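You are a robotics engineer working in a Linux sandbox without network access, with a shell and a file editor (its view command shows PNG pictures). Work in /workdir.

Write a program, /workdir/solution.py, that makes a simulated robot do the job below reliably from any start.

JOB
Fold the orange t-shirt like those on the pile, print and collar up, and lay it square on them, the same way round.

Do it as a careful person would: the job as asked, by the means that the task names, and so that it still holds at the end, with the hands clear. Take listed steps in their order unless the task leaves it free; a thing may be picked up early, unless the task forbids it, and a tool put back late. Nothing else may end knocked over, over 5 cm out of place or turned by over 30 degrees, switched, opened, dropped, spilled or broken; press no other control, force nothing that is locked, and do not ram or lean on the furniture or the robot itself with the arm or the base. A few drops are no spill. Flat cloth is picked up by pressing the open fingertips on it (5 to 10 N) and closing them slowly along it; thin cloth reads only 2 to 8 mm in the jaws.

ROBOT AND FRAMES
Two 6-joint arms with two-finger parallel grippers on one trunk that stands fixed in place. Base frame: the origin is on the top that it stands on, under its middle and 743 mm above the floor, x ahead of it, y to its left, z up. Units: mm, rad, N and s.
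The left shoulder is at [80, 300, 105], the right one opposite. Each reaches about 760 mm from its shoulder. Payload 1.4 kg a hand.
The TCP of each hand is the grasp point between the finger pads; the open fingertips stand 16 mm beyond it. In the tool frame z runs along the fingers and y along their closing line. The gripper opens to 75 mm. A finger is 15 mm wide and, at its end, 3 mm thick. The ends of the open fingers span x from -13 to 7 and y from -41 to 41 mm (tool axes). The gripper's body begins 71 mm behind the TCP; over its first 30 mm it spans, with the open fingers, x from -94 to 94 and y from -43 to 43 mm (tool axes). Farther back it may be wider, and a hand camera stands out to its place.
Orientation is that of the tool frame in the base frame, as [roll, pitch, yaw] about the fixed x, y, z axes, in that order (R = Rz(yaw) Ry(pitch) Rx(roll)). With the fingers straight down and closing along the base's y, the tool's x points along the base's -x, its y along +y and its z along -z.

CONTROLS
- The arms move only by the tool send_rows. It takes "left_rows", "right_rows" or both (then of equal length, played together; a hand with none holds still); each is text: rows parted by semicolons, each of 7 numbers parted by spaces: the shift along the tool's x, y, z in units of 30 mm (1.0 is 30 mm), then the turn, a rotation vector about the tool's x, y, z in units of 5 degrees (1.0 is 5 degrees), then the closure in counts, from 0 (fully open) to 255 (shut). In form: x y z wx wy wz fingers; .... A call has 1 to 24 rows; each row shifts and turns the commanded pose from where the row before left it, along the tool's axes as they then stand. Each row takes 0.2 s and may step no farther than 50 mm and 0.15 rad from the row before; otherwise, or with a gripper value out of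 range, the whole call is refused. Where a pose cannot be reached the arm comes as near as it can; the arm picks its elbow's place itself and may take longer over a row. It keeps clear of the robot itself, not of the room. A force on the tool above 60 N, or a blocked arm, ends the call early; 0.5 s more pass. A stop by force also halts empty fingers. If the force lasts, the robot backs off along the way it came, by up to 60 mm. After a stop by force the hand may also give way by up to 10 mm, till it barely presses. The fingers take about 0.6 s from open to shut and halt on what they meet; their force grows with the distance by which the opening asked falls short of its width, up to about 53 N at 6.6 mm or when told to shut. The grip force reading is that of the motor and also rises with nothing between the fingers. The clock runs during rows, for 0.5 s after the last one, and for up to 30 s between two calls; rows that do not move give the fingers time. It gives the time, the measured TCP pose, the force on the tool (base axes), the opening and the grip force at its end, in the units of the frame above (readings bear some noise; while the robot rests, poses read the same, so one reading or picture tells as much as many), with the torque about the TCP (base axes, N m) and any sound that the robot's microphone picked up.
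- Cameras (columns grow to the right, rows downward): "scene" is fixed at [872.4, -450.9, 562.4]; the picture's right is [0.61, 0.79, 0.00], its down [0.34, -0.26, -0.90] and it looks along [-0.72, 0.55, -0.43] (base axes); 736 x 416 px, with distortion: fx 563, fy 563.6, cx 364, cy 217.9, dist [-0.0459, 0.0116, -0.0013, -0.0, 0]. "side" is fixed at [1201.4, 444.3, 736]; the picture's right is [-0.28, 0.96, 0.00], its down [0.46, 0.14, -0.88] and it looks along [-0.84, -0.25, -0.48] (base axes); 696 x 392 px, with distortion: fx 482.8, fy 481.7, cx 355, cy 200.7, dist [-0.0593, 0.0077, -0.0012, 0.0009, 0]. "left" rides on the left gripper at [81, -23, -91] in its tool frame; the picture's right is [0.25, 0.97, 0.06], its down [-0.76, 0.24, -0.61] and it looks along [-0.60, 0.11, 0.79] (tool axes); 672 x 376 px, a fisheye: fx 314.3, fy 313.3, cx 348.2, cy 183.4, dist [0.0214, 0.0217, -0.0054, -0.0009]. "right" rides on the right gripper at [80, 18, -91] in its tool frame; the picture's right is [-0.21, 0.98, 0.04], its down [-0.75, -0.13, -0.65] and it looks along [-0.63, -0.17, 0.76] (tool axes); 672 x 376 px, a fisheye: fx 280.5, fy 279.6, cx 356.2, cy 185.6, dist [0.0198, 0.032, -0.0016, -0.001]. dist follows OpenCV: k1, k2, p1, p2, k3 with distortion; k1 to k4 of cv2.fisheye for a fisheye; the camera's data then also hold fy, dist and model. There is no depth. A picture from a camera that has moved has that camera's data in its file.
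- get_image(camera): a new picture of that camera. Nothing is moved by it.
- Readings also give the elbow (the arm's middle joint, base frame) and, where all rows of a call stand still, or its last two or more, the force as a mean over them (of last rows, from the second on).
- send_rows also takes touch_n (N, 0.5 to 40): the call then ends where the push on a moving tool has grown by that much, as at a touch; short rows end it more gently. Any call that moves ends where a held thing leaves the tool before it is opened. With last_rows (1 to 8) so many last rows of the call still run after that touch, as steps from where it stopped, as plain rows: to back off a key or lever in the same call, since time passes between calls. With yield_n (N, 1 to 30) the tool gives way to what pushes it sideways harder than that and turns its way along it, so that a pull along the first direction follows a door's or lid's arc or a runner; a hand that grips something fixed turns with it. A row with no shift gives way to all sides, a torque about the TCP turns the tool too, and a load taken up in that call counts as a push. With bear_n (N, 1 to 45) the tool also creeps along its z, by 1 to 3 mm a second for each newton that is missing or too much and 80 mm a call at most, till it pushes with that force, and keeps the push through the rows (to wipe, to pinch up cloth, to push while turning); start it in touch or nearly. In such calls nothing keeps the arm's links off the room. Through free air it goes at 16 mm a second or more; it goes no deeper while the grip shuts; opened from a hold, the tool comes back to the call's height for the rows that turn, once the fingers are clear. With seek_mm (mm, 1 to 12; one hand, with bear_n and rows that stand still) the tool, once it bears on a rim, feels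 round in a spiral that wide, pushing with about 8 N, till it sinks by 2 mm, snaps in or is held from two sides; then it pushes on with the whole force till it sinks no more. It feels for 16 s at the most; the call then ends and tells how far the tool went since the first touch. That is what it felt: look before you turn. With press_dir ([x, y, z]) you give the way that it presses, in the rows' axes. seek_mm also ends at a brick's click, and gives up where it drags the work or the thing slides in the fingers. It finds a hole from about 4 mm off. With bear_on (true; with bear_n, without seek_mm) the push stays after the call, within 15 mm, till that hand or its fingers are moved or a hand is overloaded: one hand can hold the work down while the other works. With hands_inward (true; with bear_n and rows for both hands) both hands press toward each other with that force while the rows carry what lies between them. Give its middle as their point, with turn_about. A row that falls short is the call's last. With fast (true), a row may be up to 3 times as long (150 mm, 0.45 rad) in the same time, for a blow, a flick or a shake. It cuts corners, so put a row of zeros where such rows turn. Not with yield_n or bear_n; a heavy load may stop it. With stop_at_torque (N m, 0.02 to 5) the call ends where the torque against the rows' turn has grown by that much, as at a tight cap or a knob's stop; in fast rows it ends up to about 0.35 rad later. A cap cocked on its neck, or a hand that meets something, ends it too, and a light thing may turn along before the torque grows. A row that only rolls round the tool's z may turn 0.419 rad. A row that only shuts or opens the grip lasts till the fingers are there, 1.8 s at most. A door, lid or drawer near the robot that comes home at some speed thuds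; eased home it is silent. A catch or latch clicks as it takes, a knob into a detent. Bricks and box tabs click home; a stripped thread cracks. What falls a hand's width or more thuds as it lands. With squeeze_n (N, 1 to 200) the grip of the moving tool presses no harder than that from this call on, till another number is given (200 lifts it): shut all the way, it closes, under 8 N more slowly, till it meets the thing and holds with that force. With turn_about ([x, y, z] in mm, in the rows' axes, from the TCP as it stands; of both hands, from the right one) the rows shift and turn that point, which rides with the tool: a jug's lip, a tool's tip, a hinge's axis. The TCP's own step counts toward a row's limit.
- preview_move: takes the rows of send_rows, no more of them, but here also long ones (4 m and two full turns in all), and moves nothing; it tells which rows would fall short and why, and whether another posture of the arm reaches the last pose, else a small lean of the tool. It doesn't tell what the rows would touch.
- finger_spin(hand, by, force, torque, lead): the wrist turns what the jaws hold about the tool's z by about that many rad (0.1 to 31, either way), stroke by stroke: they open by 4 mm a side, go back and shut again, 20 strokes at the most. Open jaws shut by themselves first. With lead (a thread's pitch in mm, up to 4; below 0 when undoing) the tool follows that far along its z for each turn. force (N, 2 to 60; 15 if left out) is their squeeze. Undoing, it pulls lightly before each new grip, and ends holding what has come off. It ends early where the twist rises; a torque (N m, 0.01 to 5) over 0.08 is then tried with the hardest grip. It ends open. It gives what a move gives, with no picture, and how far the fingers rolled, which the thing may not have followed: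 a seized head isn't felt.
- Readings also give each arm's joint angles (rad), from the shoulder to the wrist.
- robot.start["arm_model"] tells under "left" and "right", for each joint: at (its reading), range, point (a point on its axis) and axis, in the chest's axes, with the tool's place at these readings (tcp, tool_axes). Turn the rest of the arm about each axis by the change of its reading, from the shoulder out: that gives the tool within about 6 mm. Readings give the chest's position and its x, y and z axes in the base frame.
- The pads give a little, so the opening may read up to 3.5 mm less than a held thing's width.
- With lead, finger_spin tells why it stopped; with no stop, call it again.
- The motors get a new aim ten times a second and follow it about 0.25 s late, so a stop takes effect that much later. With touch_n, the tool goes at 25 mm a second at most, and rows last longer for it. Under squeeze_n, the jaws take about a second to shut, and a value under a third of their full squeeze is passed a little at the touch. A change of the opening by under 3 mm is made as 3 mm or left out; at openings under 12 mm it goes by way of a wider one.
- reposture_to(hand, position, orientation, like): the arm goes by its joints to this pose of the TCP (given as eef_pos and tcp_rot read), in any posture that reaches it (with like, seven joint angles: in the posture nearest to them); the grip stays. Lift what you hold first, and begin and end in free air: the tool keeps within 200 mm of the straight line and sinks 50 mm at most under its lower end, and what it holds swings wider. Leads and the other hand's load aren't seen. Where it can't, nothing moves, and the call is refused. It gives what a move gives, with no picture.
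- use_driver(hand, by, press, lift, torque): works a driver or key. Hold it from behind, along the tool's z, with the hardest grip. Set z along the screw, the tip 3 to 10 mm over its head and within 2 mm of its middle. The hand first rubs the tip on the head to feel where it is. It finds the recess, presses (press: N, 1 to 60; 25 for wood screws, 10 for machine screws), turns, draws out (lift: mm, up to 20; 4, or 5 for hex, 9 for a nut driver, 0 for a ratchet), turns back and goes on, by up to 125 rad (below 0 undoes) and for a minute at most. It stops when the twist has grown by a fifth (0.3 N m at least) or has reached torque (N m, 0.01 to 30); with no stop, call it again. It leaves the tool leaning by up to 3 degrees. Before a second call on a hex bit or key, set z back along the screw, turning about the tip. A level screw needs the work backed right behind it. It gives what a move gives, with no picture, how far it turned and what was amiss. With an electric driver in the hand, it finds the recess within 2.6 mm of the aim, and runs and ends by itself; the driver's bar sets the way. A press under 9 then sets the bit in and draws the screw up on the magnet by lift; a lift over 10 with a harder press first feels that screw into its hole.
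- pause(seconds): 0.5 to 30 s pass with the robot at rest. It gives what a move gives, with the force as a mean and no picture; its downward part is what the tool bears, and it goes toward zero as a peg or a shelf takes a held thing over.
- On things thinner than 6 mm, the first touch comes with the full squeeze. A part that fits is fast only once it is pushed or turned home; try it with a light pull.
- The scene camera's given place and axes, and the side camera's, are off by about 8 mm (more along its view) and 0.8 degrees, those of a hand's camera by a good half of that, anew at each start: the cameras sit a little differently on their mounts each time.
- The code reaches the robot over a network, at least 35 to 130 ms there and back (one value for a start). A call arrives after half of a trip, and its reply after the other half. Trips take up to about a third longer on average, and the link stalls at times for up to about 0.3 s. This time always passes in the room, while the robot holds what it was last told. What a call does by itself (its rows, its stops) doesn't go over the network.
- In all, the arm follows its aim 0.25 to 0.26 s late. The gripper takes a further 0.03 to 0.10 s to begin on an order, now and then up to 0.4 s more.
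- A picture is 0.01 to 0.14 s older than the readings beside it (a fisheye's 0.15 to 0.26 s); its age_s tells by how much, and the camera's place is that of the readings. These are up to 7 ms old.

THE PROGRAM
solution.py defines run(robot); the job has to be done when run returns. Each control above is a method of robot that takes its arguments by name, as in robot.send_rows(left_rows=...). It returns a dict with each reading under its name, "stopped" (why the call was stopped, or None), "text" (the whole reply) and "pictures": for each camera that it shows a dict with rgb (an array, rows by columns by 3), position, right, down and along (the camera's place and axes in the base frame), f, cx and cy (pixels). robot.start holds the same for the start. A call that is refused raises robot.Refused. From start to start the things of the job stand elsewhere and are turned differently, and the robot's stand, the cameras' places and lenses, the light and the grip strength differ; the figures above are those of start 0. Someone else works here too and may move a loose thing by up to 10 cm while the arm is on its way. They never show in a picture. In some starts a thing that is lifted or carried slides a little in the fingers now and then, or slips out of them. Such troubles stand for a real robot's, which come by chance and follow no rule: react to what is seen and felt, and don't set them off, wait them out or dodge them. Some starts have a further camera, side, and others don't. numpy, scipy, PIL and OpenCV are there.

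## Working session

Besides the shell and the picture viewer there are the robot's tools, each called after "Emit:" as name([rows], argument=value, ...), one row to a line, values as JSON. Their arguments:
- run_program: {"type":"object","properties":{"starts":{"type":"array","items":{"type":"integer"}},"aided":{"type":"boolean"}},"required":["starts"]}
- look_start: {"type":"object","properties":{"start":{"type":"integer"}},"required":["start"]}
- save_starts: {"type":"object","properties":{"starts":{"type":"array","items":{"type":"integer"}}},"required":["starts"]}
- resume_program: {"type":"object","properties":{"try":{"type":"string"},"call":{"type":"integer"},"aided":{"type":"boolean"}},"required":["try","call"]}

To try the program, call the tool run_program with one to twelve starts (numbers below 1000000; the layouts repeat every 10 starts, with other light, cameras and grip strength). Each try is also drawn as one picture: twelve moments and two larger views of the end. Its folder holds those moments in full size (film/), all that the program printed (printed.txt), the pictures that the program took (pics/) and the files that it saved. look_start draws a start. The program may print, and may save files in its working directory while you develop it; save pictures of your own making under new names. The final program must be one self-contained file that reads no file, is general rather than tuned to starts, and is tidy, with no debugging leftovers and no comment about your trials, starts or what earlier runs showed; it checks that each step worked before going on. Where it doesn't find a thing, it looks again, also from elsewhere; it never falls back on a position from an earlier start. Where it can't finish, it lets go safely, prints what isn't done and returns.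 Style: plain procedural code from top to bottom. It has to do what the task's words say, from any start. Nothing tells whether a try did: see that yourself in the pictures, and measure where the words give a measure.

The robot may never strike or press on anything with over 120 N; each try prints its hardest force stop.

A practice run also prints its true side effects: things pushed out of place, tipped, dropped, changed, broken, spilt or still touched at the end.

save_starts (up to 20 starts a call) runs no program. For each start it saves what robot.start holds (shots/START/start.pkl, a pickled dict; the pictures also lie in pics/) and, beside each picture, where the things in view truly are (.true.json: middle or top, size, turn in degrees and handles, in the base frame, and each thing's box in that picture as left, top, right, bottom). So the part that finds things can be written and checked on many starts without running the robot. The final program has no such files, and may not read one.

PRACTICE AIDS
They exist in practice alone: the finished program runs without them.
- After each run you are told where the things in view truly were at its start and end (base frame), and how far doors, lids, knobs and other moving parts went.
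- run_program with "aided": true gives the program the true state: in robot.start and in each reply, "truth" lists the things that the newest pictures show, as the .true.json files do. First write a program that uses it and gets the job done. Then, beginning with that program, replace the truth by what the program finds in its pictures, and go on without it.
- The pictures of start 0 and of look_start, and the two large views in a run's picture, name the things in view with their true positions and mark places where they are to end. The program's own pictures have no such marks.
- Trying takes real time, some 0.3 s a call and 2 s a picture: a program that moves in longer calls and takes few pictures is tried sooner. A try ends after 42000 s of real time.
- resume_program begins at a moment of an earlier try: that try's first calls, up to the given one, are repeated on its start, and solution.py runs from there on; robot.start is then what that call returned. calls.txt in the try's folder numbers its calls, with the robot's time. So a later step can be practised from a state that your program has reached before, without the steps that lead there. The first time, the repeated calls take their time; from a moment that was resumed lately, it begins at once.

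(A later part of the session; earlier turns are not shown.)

View /workdir/v/a.jpg

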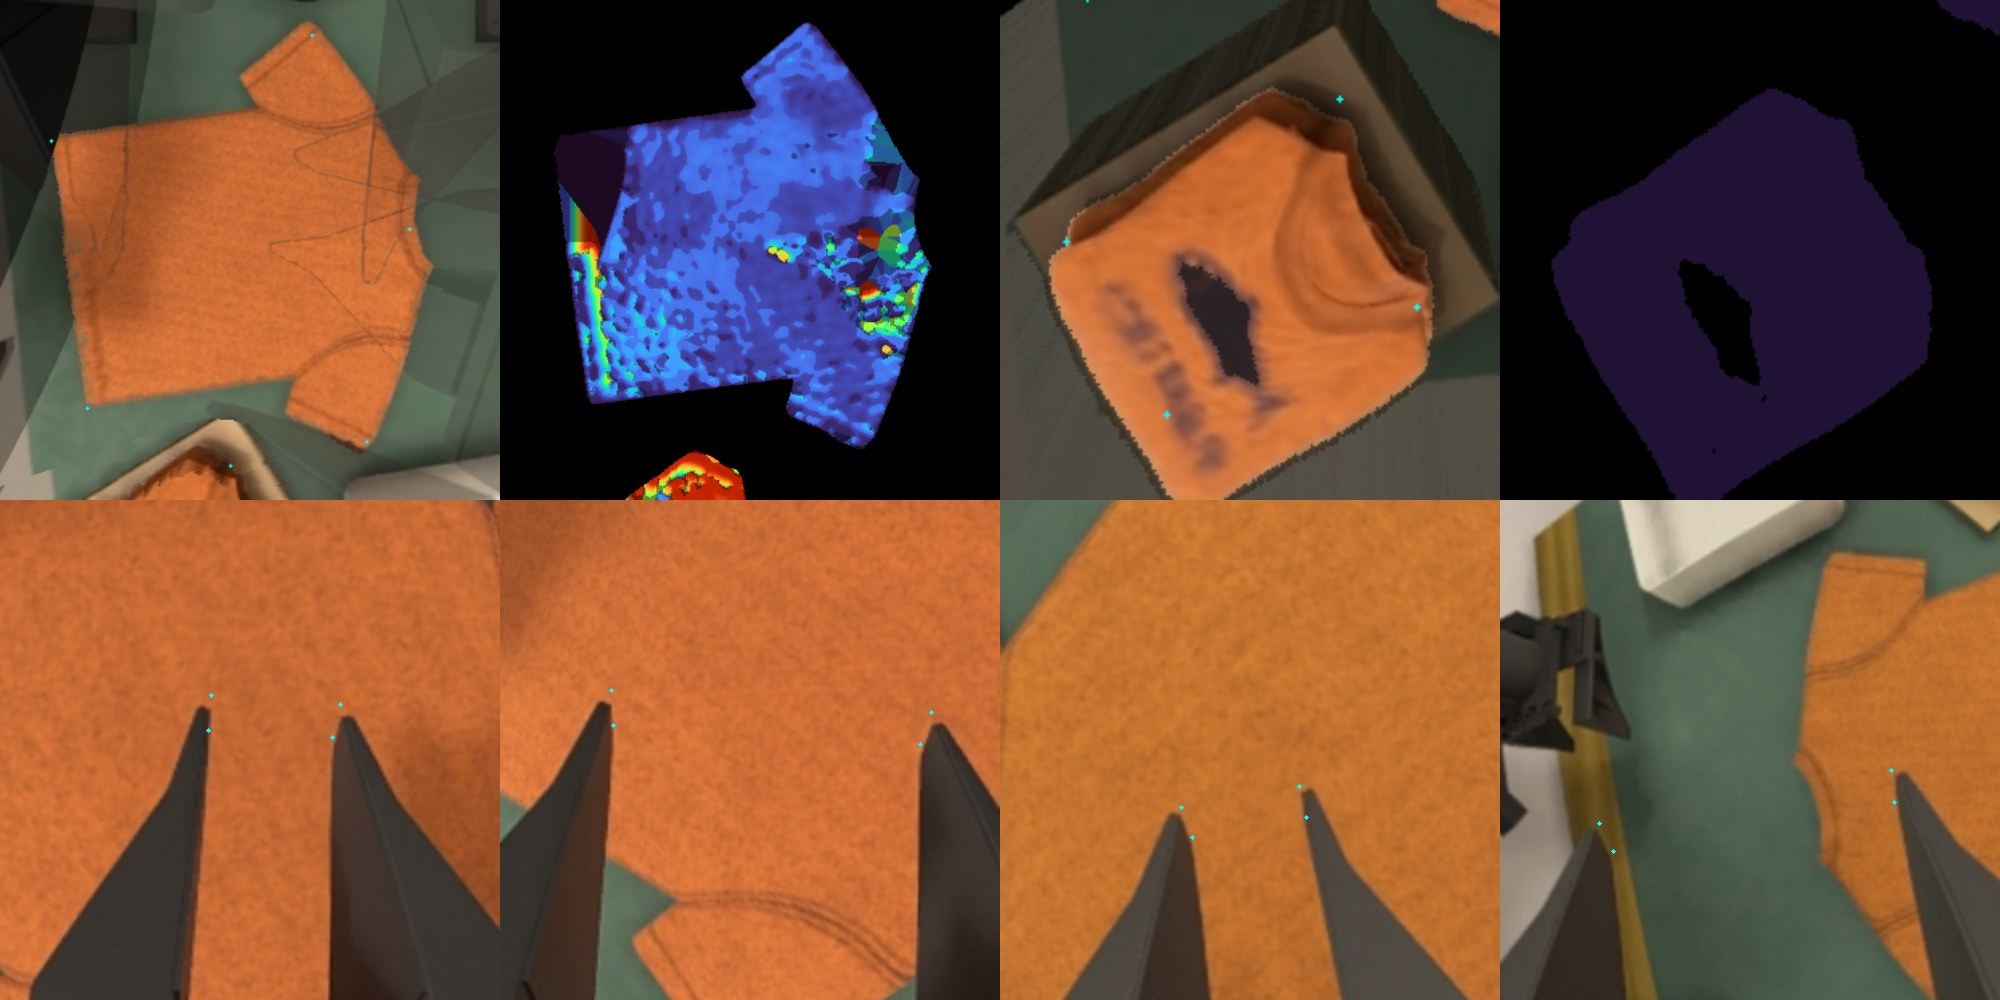

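```bash
cd /workdir && ls -la . src dev runs shots | head -150 && cat src/a_arm.py
```

```text
.:
total 52
drwxr-xr-x  9 agent agent  4096 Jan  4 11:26 .
drwxr-xr-x 22 root  root   4096 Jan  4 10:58 ..
drwxr-xr-x  2 agent agent  4096 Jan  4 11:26 dev
drwxr-xr-x  2 agent agent  4096 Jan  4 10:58 pics
drwxr-xr-x 15 agent agent  4096 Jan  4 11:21 runs
drwxr-xr-x 32 agent agent  4096 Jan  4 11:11 shots
-rw-r--r--  1 agent agent 14418 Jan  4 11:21 solution.py
drwxr-xr-x  2 agent agent  4096 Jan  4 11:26 src
drwxr-xr-x  3 agent agent  4096 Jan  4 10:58 start0
drwxr-xr-x  2 agent agent  4096 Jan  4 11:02 v

dev:
total 84
drwxr-xr-x 2 agent agent 4096 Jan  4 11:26 .
drwxr-xr-x 9 agent agent 4096 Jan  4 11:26 ..
-rw-r--r-- 1 agent agent 3888 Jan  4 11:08 ba.py
-rw-r--r-- 1 agent agent 3092 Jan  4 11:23 ba2.py
-rw-r--r-- 1 agent agent 1298 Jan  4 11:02 cam.py
-rw-r--r-- 1 agent agent 1498 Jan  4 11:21 dbg.py
-rw-r--r-- 1 agent agent  776 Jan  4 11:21 e_short.py
-rw-r--r-- 1 agent agent 1514 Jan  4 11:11 e_side.py
-rw-r--r-- 1 agent agent 1455 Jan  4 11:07 e_survey.py
-rw-r--r-- 1 agent agent 1591 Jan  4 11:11 fake.py
-rw-r--r-- 1 agent agent 3004 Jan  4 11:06 kin.py
-rw-r--r-- 1 agent agent 1086 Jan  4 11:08 lg.py
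-rw-r--r-- 1 agent agent  295 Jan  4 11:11 mk.py
-rw-r--r-- 1 agent agent  640 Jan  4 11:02 mont.py
-rw-r--r-- 1 agent agent 2485 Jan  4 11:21 mot.py
-rw-r--r-- 1 agent agent 6007 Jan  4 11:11 prim.py
-rw-r--r-- 1 agent agent 1334 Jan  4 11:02 t1.py
-rw-r--r-- 1 agent agent  680 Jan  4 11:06 t2.py
-rw-r--r-- 1 agent agent  635 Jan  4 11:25 t3.py
-rw-r--r-- 1 agent agent 2288 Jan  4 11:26 t4.py

runs:
total 60
drwxr-xr-x 15 agent agent 4096 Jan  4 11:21 .
drwxr-xr-x  9 agent agent 4096 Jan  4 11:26 ..
drwxr-xr-x  4 agent agent 4096 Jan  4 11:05 002_start4
drwxr-xr-x  4 agent agent 4096 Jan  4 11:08 003_start14
drwxr-xr-x  4 agent agent 4096 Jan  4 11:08 003_start3
drwxr-xr-x  4 agent agent 4096 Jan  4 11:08 003_start8
drwxr-xr-x  4 agent agent 4096 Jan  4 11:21 005_start14
drwxr-xr-x  4 agent agent 4096 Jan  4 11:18 005_start24
drwxr-xr-x  4 agent agent 4096 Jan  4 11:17 005_start34
drwxr-xr-x  4 agent agent 4096 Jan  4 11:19 005_start4
drwxr-xr-x  4 agent agent 4096 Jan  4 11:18 005_start44
drwxr-xr-x  4 agent agent 4096 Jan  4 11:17 005_start54
drwxr-xr-x  4 agent agent 4096 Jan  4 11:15 005_start64
drwxr-xr-x  4 agent agent 4096 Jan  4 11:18 005_start74
drwxr-xr-x  4 agent agent 4096 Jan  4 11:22 006_start8

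shots:
total 128
drwxr-xr-x 32 agent agent 4096 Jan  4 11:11 .
drwxr-xr-x  9 agent agent 4096 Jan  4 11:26 ..
drwxr-xr-x  3 agent agent 4096 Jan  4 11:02 0
drwxr-xr-x  3 agent agent 4096 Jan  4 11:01 1
drwxr-xr-x  3 agent agent 4096 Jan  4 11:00 10
drwxr-xr-x  3 agent agent 4096 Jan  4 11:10 104
drwxr-xr-x  3 agent agent 4096 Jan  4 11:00 11
drwxr-xr-x  3 agent agent 4096 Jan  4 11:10 114
drwxr-xr-x  3 agent agent 4096 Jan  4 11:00 12
drwxr-xr-x  3 agent agent 4096 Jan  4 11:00 13
drwxr-xr-x  3 agent agent 4096 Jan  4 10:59 14
drwxr-xr-x  3 agent agent 4096 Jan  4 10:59 15
drwxr-xr-x  3 agent agent 4096 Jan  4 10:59 16
drwxr-xr-x  3 agent agent 4096 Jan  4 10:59 17
drwxr-xr-x  3 agent agent 4096 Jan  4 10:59 18
drwxr-xr-x  3 agent agent 4096 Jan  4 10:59 19
drwxr-xr-x  3 agent agent 4096 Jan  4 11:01 2
drwxr-xr-x  3 agent agent 4096 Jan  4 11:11 24
drwxr-xr-x  3 agent agent 4096 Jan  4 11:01 3
drwxr-xr-x  3 agent agent 4096 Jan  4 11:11 34
drwxr-xr-x  3 agent agent 4096 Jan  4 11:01 4
drwxr-xr-x  3 agent agent 4096 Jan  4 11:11 44
drwxr-xr-x  3 agent agent 4096 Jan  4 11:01 5
drwxr-xr-x  3 agent agent 4096 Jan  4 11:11 54
drwxr-xr-x  3 agent agent 4096 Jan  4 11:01 6
drwxr-xr-x  3 agent agent 4096 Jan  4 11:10 64
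drwxr-xr-x  3 agent agent 4096 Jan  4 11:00 7
drwxr-xr-x  3 agent agent 4096 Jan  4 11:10 74
drwxr-xr-x  3 agent agent 4096 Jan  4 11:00 8
drwxr-xr-x  3 agent agent 4096 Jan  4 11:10 84
drwxr-xr-x  3 agent agent 4096 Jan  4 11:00 9
drwxr-xr-x  3 agent agent 4096 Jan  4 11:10 94

src:
total 32
drwxr-xr-x 2 agent agent  4096 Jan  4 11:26 .
drwxr-xr-x 9 agent agent  4096 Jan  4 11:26 ..
-rw-r--r-- 1 agent agent  7595 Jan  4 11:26 a_arm.py
-rw-r--r-- 1 agent agent 13733 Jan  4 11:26 b_cam.py
"""Folds the t-shirt that lies on the table and lays it on the pile of folded ones.

Lengths are in mm and angles in rad, in the base frame. The dict `rig` carries the robot and all that is known so far.
"""
import itertools

import cv2
import numpy as np
from scipy import ndimage
from scipy.optimize import least_squares
from scipy.spatial.transform import Rotation

HANDS = ("left", "right")
OTHER = {"left": "right", "right": "left"}
UP = np.array([0.0, 0.0, 1.0])

# The arms: each joint's place in the link before it, its axis, and the range that is used.
BASE = {"left": np.array([60.0, 300.0]), "right": np.array([60.0, -300.0])}
LINKS = np.array([[0, 0, 104.9], [20, 0, 0], [0, 0, 264], [-60.07, 0, 244.94], [0, 0, 74.1], [0, 0, 0]], float)
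AXES = np.eye(3)[[2, 1, 1, 1, 0, 2]]
TCP = np.array([44.0, 0.0, 166.2])
TIP = np.array([-3.0, 0.0, 16.0])
Q_LOW = np.array([-2.3, -0.6, 0.45, -1.45, -1.35, -2.0])
Q_HIGH = np.array([2.3, 1.9, 2.85, 1.49, 1.35, 2.0])
STIFFNESS = np.array([80.0, 80.0, 80.0, 10.0, 10.0, 10.0]) * 1000
LINK_WEIGHTS = np.array([12.0, 9.0, 15.0])


class Unfinished(Exception):
    """The job cannot go on; the message tells why."""


# ---------------------------------------------------------------- geometry and kinematics

def unit(v):
    return np.asarray(v, float) / (np.linalg.norm(v) + 1e-12)


def heading(angle):
    return np.array([np.cos(angle), np.sin(angle)])


def angle_of(v):
    return np.arctan2(v[1], v[0])


def wrap(angle):
    return (angle + np.pi) % (2 * np.pi) - np.pi


def turn(rotvec):
    return cv2.Rodrigues(np.asarray(rotvec, float))[0]


def turn_of(R):
    return Rotation.from_matrix(R).as_rotvec()


def link_frames(hand, q, flaws=None):
    """Places and axes of the six links. flaws: a shift and a tilt for each joint, and the give of three under load."""
    if flaws is not None:
        q = q + np.r_[0, flaws[36:39] * gravity_load(hand, q), 0, 0]
    p, R = np.array([*BASE[hand], 0.0]), np.eye(3)
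    places, frames = [], []
    for j in range(6):
        p = p + R @ (LINKS[j] if flaws is None else LINKS[j] + flaws[6 * j:6 * j + 3])
        if flaws is not None:
            R = R @ turn(flaws[6 * j + 3:6 * j + 6])
        R = R @ turn(AXES[j] * q[j])
        places.append(p)
        frames.append(R)
    return np.array(places), np.array(frames)


def gravity_load(hand, q):
    """The rough torque (N m) of the arm's own weight on shoulder, elbow and wrist."""
    places, frames = link_frames(hand, q)
    out = np.r_[places[1:4], [places[4] + 30 * frames[5][:, 2]]] @ frames[0][:, 0]
    middles = np.array([(out[0] + out[1]) / 2, (out[1] + out[2]) / 2, out[3]])
    return np.array([LINK_WEIGHTS[j:] @ (middles[j:] - out[j]) for j in range(3)]) / 1000


def forward(hand, q, flaws=None):
    """The TCP's place and the tool's axes."""
    places, frames = link_frames(hand, q, flaws)
    return places[5] + frames[5] @ TCP, frames[5]


def inverse(hand, tip, R):
    """Joint angles of the flawless arm for a place of the fingertips and tool axes; None where the arm is too short."""
    knuckle = tip - R @ (TCP + TIP)
    flat = knuckle[:2] - BASE[hand]
    out = np.array([*unit(flat), 0.0])
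    side = np.array([-out[1], out[0], 0.0])
    pitch = np.arctan2(R[:, 2] @ out, R[2, 2]) % (2 * np.pi)
    upper, fore = LINKS[2, 2], np.hypot(LINKS[3, 0], LINKS[3, 2])
    a = np.hypot(*flat) - LINKS[1, 0] - LINKS[4, 2] * np.sin(pitch)
    b = knuckle[2] - LINKS[0, 2] - LINKS[4, 2] * np.cos(pitch)
    cos_bend = (a * a + b * b - upper ** 2 - fore ** 2) / (2 * upper * fore)
    if abs(cos_bend) > 1:
        return None
    bend = np.arccos(cos_bend)
    shoulder = np.arctan2(a, b) - np.arctan2(fore * np.sin(bend), upper + fore * cos_bend)
    elbow = bend - np.arctan2(LINKS[3, 0], LINKS[3, 2])
    return np.array([angle_of(flat), shoulder, elbow, pitch - shoulder - elbow,
                     -np.arcsin(np.clip(R[:, 2] @ side, -1, 1)), np.arctan2(R[:, 0] @ side, R[:, 1] @ side)])


def leeway(q):
    """How far the joints stay from the ends of their ranges; below zero the pose is out of reach."""
    return -1.0 if q is None else min((q - Q_LOW).min(), (Q_HIGH - q).min())


def tip_pose(rig, hand, q):
    """Where the fingertips and the tool's axes truly are at these motor angles."""
    p, R = forward(hand, q, rig["flaws"][hand])
    return p + R @ TIP, R


def joints_for(rig, hand, tip, R, guess=None, level=0.0):
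    """Motor angles that truly put the fingertips there, with the tool as near to R as the arm allows.

    level weighs how strictly the slope of the closing line is kept.
    """
    if guess is None:
        guess = inverse(hand, tip, R)
    if guess is None:
        bearing = angle_of(tip[:2] - BASE[hand])
        side = heading(bearing + np.pi / 2)
        guess = [bearing, 1.0, 0.7, 1.1, 0.0, np.arctan2(R[:2, 0] @ side, R[:2, 1] @ side)]
    q = np.clip(guess, Q_LOW, Q_HIGH)
    for _ in range(25):
        places, frames = link_frames(hand, q, rig["flaws"][hand])
        here, axes = places[5] + frames[5] @ (TCP + TIP), np.einsum("jab,jb->ja", frames, AXES)
        miss = np.r_[tip - here, 15 * turn_of(R @ frames[5].T), level * (R[2, 1] - frames[5][2, 1])]
        slopes = np.c_[np.cross(axes, here - places), 15 * axes, level * np.cross(axes, frames[5][:, 1])[:, 2]].T
        step, free = np.zeros(6), np.ones(6, bool)
        while free.any():
            part = slopes[:, free]
            step[free] = np.linalg.solve(part.T @ part + 30 * np.eye(free.sum()), part.T @ (miss - slopes[:, ~free] @ step[~free]))
            beyond = np.maximum(Q_LOW - q - step, q + step - Q_HIGH) * free
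            if beyond.max() <= 1e-9:
                break
            j = beyond.argmax()
            step[j], free[j] = np.clip(q[j] + step[j], Q_LOW[j], Q_HIGH[j]) - q[j], False
        q = q + step * min(1.0, 0.3 / (np.abs(step).max() + 1e-12))
        if np.abs(step).max() < 1e-3:
            break
    return q


def arm_balls(hand, q):
    """Balls (x, y, z, radius) that cover the arm. The last six cover the hand and its camera."""
    places, frames = link_frames(hand, q)
    t = np.linspace(0, 1, 5)[:, None]
    hand_balls = np.array([[0, 0, 45, 38], [0, 28, 90, 38], [0, -28, 90, 38], [25, 0, 130, 30], [42, 0, 168, 16], [125, 0, 73, 20]], float)
    hand_balls[:, :3] = places[5] + hand_balls[:, :3] @ frames[5].T
    links = np.r_[[places[0] - 60 * UP], places[1] + t * (places[2] - places[1]), places[2] + t[1:] * (places[3] - places[2]),
                  [places[4], places[4] - 50 * frames[3][:, 0]]]
    return np.r_[np.c_[links, np.full(len(links), 45.0)], hand_balls]


MAST_BALLS = np.array([[0, 0, 20, 52]] + [[0, 0, z, 30] for z in range(70, 700, 40)], float)


def gap(a, b):
    """The least distance between two sets of balls."""
    return (np.linalg.norm(a[:, None, :3] - b[None, :, :3], axis=2) - a[:, None, 3] - b[None, :, 3]).min()


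def clearance(joints):
    """The least gap between the arms, the mast, and each hand and its own arm's foot."""
    balls = [arm_balls(hand, q) for hand, q in joints.items()]
    gaps = [min(gap(b, MAST_BALLS), gap(b[-6:], b[:3])) for b in balls]
    return min(gaps + [gap(*balls)] if len(balls) == 2 else gaps)


def read_joints(reply, hand):
    angles = reply[hand + "_joint angles"]
    sign = -1.0 if hand == "left" else 1.0
    return np.array([sign * angles[0], angles[1], angles[3], angles[4], sign * (angles[5] - np.pi / 2), sign * angles[6]])


def read_pose(reply, hand):
    return np.array(reply[hand + "_eef_pos"], float), Rotation.from_euler("xyz", reply[hand + "_tcp_rot"]).as_matrix()
```

```bash
cd /workdir && cat src/b_cam.py
```

```text
# ---------------------------------------------------------------- cameras

def project(view, points):
    """Pixels of points in the base frame; far outside the picture where the camera cannot see them."""
    lens = view["lens"]
    k = [float(c) for c in lens["dist"]]
    seen = (points - view["place"].astype(points.dtype)) @ view["axes"].astype(points.dtype)
    a, b, depth = seen[..., 0], seen[..., 1], seen[..., 2]
    if lens.get("model") == "fisheye":
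        r = np.sqrt(a * a + b * b) + 1e-6
        angle = np.arctan2(r, depth)
        t = angle * angle
        scale = angle * (1 + t * (k[0] + t * (k[1] + t * (k[2] + t * k[3])))) / r
        x, y, valid = a * scale, b * scale, angle < 1.1
    else:
        a, b = a / np.maximum(depth, 1.0), b / np.maximum(depth, 1.0)
        t = np.minimum(a * a + b * b, 2.0)
        scale = 1 + t * (k[0] + t * (k[1] + t * k[4]))
        x = a * scale + 2 * k[2] * a * b + k[3] * (t + 2 * a * a)
        y = b * scale + k[2] * (t + 2 * b * b) + 2 * k[3] * a * b
        valid = (depth > 1) & (t < 1.5)
    return np.where(valid, lens["f"] * x + lens["cx"], -99), np.where(valid, lens["fy"] * y + lens["cy"], -99)


def make_grid(centre, half, step):
    """A square of places on the table; its rows run along x and its columns along y."""
    ticks = np.arange(-half, half + step / 2, step)
    xy = np.stack(np.meshgrid(centre[0] + ticks, centre[1] + ticks, indexing="ij"), -1)
    return {"xy": xy.astype(np.float32), "step": step, "corner": xy[0, 0]}


def sample(grid, layer, xy, outside=0.0):
    cells = (np.asarray(xy, float) - grid["corner"]) / grid["step"]
    return ndimage.map_coordinates(np.asarray(layer, np.float32), cells.reshape(-1, 2).T, order=1, cval=outside).reshape(cells.shape[:-1])


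def from_above(view, layer, grid, z):
    """A layer of the picture as it looks from above if all lies at the height z."""
    z = np.broadcast_to(np.asarray(z, np.float32), grid["xy"].shape[:2])
    u, v = project(view, np.dstack([grid["xy"], z]))
    return cv2.remap(view[layer], u.astype(np.float32), v.astype(np.float32), cv2.INTER_LINEAR)


def blur(layer, sigma):
    return cv2.GaussianBlur(np.asarray(layer, np.float32), (0, 0), sigma)


def disc(radius):
    return cv2.getStructuringElement(cv2.MORPH_ELLIPSE, (2 * int(radius) + 1,) * 2)


def morph(mask, operation, radius):
    return cv2.morphologyEx(mask.astype(np.uint8), operation, disc(radius)) > 0


def make_view(rig, camera, picture):
    """A picture with its camera's pose and its layers: orange cloth, green table top, and the cloth's weave."""
    rgb = np.asarray(picture["rgb"])
    soft = blur(rgb, 0.8) + 8
    redness, yellowness = np.log(soft[..., 0] / soft[..., 1]), np.log(soft[..., 1] / soft[..., 2])
    orange = morph((redness > 0.36) & (yellowness > 0.22), cv2.MORPH_ERODE, 2)
    if orange.sum() > 0.5 * rig["orange"].get(camera, (0, 600))[1]:
        rig["orange"][camera] = np.percentile(redness[orange], 60), orange.sum()
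    typical = rig["orange"].get(camera, (0.55, 0))[0]
    cloth = morph((redness > typical - 0.17) & (yellowness > 0.1), cv2.MORPH_OPEN, 1)
    cloth |= morph(cloth, cv2.MORPH_DILATE, 1) & (redness > typical - 0.33)
    table = morph(redness < np.clip(typical - 0.64, -0.13, -0.04), cv2.MORPH_OPEN, 1)
    inner = morph(morph(cloth, cv2.MORPH_CLOSE, 4), cv2.MORPH_ERODE, 1).astype(np.float32)
    shade = np.log(rgb[..., 0] + 20.0 + rgb[..., 1]).astype(np.float32)
    weave = (shade - blur(shade * inner, 4) / (blur(inner, 4) + 1e-6)) * inner
    lens = {"fy": picture["f"], "dist": np.zeros(5), **{k: picture[k] for k in ("f", "fy", "cx", "cy", "dist", "model") if k in picture}}
    place, axes = np.array(picture["position"], float), np.column_stack([picture["right"], picture["down"], picture["along"]])
    view = {"camera": camera, "lens": lens, "rgb": rgb, "cloth": cloth.astype(np.float32), "table": table.astype(np.float32),
            "weave": weave, "given": (place, axes), "play": np.zeros(6)}
    if camera in HANDS:
        p, R = read_pose(rig["reply"], camera)
        rig["mount"].setdefault(camera, (R.T @ (place - p), R.T @ axes))
        view["joints"] = read_joints(rig["reply"], camera)
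    place_view(rig, view)
    return view


def take_view(rig, camera):
    return make_view(rig, camera, rig["robot"].get_image(camera=camera)["pictures"][camera])


def camera_pose(rig, hand, q):
    flaws = rig["flaws"][hand]
    p, R = forward(hand, q, flaws)
    place, axes = rig["mount"][hand]
    return p + R @ (place + flaws[39:42]), R @ turn(flaws[42:45]) @ axes


def place_view(rig, view):
    """Sets the view's pose from all that is known of the flaws of its arm or mount."""
    if view["camera"] in HANDS:
        view["place"], view["axes"] = camera_pose(rig, view["camera"], view["joints"] + view["play"])
    else:
        flaws = rig["flaws"][view["camera"]]
        view["place"], view["axes"] = view["given"][0] + flaws[:3], turn(flaws[3:]) @ view["given"][1]


# ---------------------------------------------------------------- calibration on the cloth's weave

ARM_SPREAD = np.r_[np.c_[np.array([3.0, 1, 1, 1, 1, 0.7])[:, None] * np.ones(3),
                         np.radians(0.25 + AXES * np.array([0.6, 0.8, 0.8, 2.2, 2.2, 2.7])[:, None])].ravel(),
                   np.radians([0.15, 0.25, 0.7]), [3.5] * 3, np.radians([0.4] * 3)]
MOUNT_SPREAD = np.r_[[6.0] * 3, np.radians([0.5] * 3)]
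PLAY_SPREAD = np.radians([0.25, 0.15, 0.15, 0.25, 0.25, 0.35])
CLOTH_TOP = 3.5


def weave_marks(rig, view, grid, height):
    """Marks in the weave: their places on the grid, descriptors, and rays in the camera's axes."""
    z = rig["table"] + height
    picture = np.clip(128 + 1000 * from_above(view, "weave", grid, z), 0, 255).astype(np.uint8)
    mask = morph(from_above(view, "cloth", grid, z) > 0.5, cv2.MORPH_ERODE, 2).astype(np.uint8)
    keys, descriptors = cv2.SIFT_create(nfeatures=2000, contrastThreshold=0.012).detectAndCompute(picture, mask)
    xy = grid["corner"] + grid["step"] * np.array([k.pt[::-1] for k in keys]).reshape(-1, 2)
    rays = (np.c_[xy, np.full(len(xy), z)] - view["place"]) @ view["axes"]
    return {"view": view, "xy": xy, "descriptors": descriptors, "rays": rays / np.linalg.norm(rays, axis=1, keepdims=True)}


def tie(rig, a, b, height, spread, reach):
    """Notes the marks that two views share. They lie `height` over the table, give or take `spread`."""
    if min(len(a["xy"]), len(b["xy"])) < 15:
        return False
    pairs = cv2.BFMatcher().knnMatch(a["descriptors"], b["descriptors"], 2)
    pairs = np.array([(m.queryIdx, m.trainIdx) for m, n in pairs if m.distance < 0.78 * n.distance], int).reshape(-1, 2)
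    pairs = pairs[np.linalg.norm(a["xy"][pairs[:, 0]] - b["xy"][pairs[:, 1]], axis=1) < reach]
    if len(pairs) < 15:
        return False
    agree = cv2.findHomography(a["xy"][pairs[:, 0]], b["xy"][pairs[:, 1]], cv2.RANSAC, 1.5 + spread / 8)[1]
    pairs = pairs[agree[:, 0] > 0]
    if len(pairs) < 15:
        return False
    pairs = pairs[np.random.default_rng(0).permutation(len(pairs))[:40]]
    rig["ties"].append({"views": (a["view"], b["view"]), "rays": (a["rays"][pairs[:, 0]], b["rays"][pairs[:, 1]]),
                        "height": height, "spread": spread})
    return True


def twists(point, axes):
    """Motions (shift at the origin, turn) for unit shifts along three axes and unit turns about them at a point."""
    return np.r_[np.c_[axes.T, np.zeros((3, 3))], np.c_[np.cross(point, axes.T), axes.T]]


def view_twists(rig, view):
    """How the camera moves with each flaw, and for a hand's camera with the play of each joint."""
    if view["camera"] not in HANDS:
        return twists(view["place"], np.eye(3))
    places, frames = link_frames(view["camera"], view["joints"], rig["flaws"][view["camera"]])
    axes = np.einsum("jab,jb->ja", frames, AXES)
    joints = np.c_[np.cross(places, axes), axes]
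    links = [twists(p, R) for p, R in zip(places, [np.eye(3), *frames[:5]])]
    return np.vstack([*links, joints[1:4] * gravity_load(view["camera"], view["joints"])[:, None], twists(view["place"], frames[5]), joints])


def tie_terms(rig, link):
    """A tie's misses in units of their noise, and their slopes by the motion of both cameras and by the table's height."""
    z = rig["table"] + link["height"]
    heights = sum(view["place"][2] - z for view in link["views"])
    miss, parallax, noise, slopes, rises = 0, 0, 0, [], []
    for sign, view, rays in zip((1, -1), link["views"], link["rays"]):
        d = rays @ view["axes"].T
        far = (z - view["place"][2]) / d[:, 2]
        hits = view["place"] + d * far[:, None]
        slant = d[:, :2] / d[:, 2:]
        motion = np.concatenate([np.broadcast_to(np.eye(3), (len(d), 3, 3)), np.cross(hits[:, None], np.eye(3))], 2)
        slopes.append(sign * (motion[:, :2] - slant[:, :, None] * motion[:, 2:]))
        rises.append([0, 0, 1, view["place"][1], -view["place"][0], 0])
        miss, parallax = miss + sign * hits[:, :2], parallax + sign * slant
        noise = noise + (0.55 * far / view["lens"]["f"]) ** 2 / np.abs(d[:, 2])
    slopes = np.concatenate([*slopes, parallax[:, :, None]], 2) - miss[:, :, None] * np.r_[rises[0], rises[1], -2] / heights
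    along = parallax / (np.linalg.norm(parallax, axis=1, keepdims=True) + 1e-9)
    loose = 1 - np.sqrt(noise / (noise + link["spread"] ** 2 * (parallax ** 2).sum(1)))
    whiten = (np.eye(2) - loose[:, None, None] * along[:, :, None] * along[:, None]) / np.sqrt(noise)[:, None, None]
    return (whiten @ miss[:, :, None])[:, :, 0], whiten @ slopes


def calibrate(rig, rounds):
    """Finds the flaws of arms and camera mounts, and the table's height, at which all ties agree."""
    views = list({id(v): v for link in rig["ties"] for v in link["views"]}.values())
    table = np.array([rig["table"]])
    unknowns = [(table, np.array([8.0]))] + [(f, ARM_SPREAD if c in HANDS else MOUNT_SPREAD) for c, f in rig["flaws"].items()]
    unknowns += [(v["play"], PLAY_SPREAD) for v in views if v["camera"] in HANDS]
    ends = np.cumsum([len(values) for values, _ in unknowns])
    slots = {id(values): np.arange(end - len(values), end) for (values, _), end in zip(unknowns, ends)}
    spread = np.concatenate([s for _, s in unknowns])
    for _ in range(rounds):
        normal, pull = np.diag(spread ** -2.0), np.concatenate([values for values, _ in unknowns]) / spread ** 2
        motion = {id(v): view_twists(rig, v) for v in views}
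        for link in rig["ties"]:
            miss, slopes = tie_terms(rig, link)
            size = (miss ** 2).sum(1)
            link["miss"] = np.sqrt(np.median(size))
            weight = (1 + size / max(3.0, 2 * link["miss"] ** 2))[:, None] ** -0.5
            miss, slopes = (miss * weight).ravel(), (slopes * weight[:, :, None]).reshape(-1, 13)
            spreadout = np.zeros((13, len(spread)))
            spreadout[12, 0] = 1
            for first, v in zip((0, 6), link["views"]):
                columns = np.r_[slots[id(rig["flaws"][v["camera"]])], slots.get(id(v["play"]), [])].astype(int)
                spreadout[first:first + 6, columns] = motion[id(v)].T
            used = np.flatnonzero(spreadout.any(0))
            part = spreadout[:, used]
            normal[np.ix_(used, used)] += part.T @ (slopes.T @ slopes) @ part
            pull[used] += part.T @ (slopes.T @ miss)
        step = -spread * np.linalg.solve(normal * np.outer(spread, spread), pull * spread)
        for values, _ in unknowns:
            values += step[slots[id(values)]]
        rig["table"] = float(table[0])
        for view in views:
            place_view(rig, view)


# ---------------------------------------------------------------- maps of the cloth

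def cloth_map(rig, views, centre, half, top, step=1.5):
    """The cloth's outline, height over the table and colour, from views that see it from different places."""
    grid = make_grid(centre, half, step)
    levels = np.arange(0.0, top, 2.5)
    window = lambda layer: cv2.blur(layer, (7, 7))
    scores = []
    for level in levels:
        layers = [[from_above(v, name, grid, rig["table"] + level) for name in ("weave", "cloth", "table")] for v in views]
        weaves = [w - window(w) for w, _, _ in layers]
        weaves = [w / np.sqrt(window(w * w) + 2e-5) for w in weaves]
        cloths = [c for _, c, _ in layers]
        pairs = list(itertools.combinations(range(len(views)), 2))
        alike = sum(weaves[i] * weaves[j] * cloths[i] * cloths[j] for i, j in pairs)
        seen = sum(cloths[i] * cloths[j] for i, j in pairs)
        bare = np.max([t for _, _, t in layers], 0)
        scores.append(blur(alike, 3) / (blur(seen, 3) + 0.15) - bare - (seen < 0.5))
    scores = np.array(scores)
    weights = np.exp(12 * (scores - scores.max(0)))
    weights *= np.abs(np.arange(len(levels))[:, None, None] - scores.argmax(0)) <= 1
    height = ((weights * levels[:, None, None]).sum(0) / weights.sum(0)).astype(np.float32)
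    sure = morph((scores.max(0) > 0.3) & (np.abs(height - ndimage.median_filter(height, 7)) < 4), cv2.MORPH_OPEN, 2)
    if sure.any():
        height = height[tuple(ndimage.distance_transform_edt(~sure, return_distances=False, return_indices=True))]
    rim = rig["table"] + np.maximum(0.6 * blur(height, 5), 2)
    cloth = sum(from_above(v, "cloth", grid, rim) for v in views)
    table = sum(from_above(v, "table", grid, rim) for v in views)
    shown = [from_above(v, "cloth", grid, rig["table"] + height)[..., None] + 1e-3 for v in views]
    rgb = sum(from_above(v, "rgb", grid, rig["table"] + height) * w for v, w in zip(views, shown)) / sum(shown)
    return {"grid": grid, "cloth": (cloth > 0.5) & (table < 0.5), "height": height, "sure": sure, "rgb": rgb, "views": views}
```

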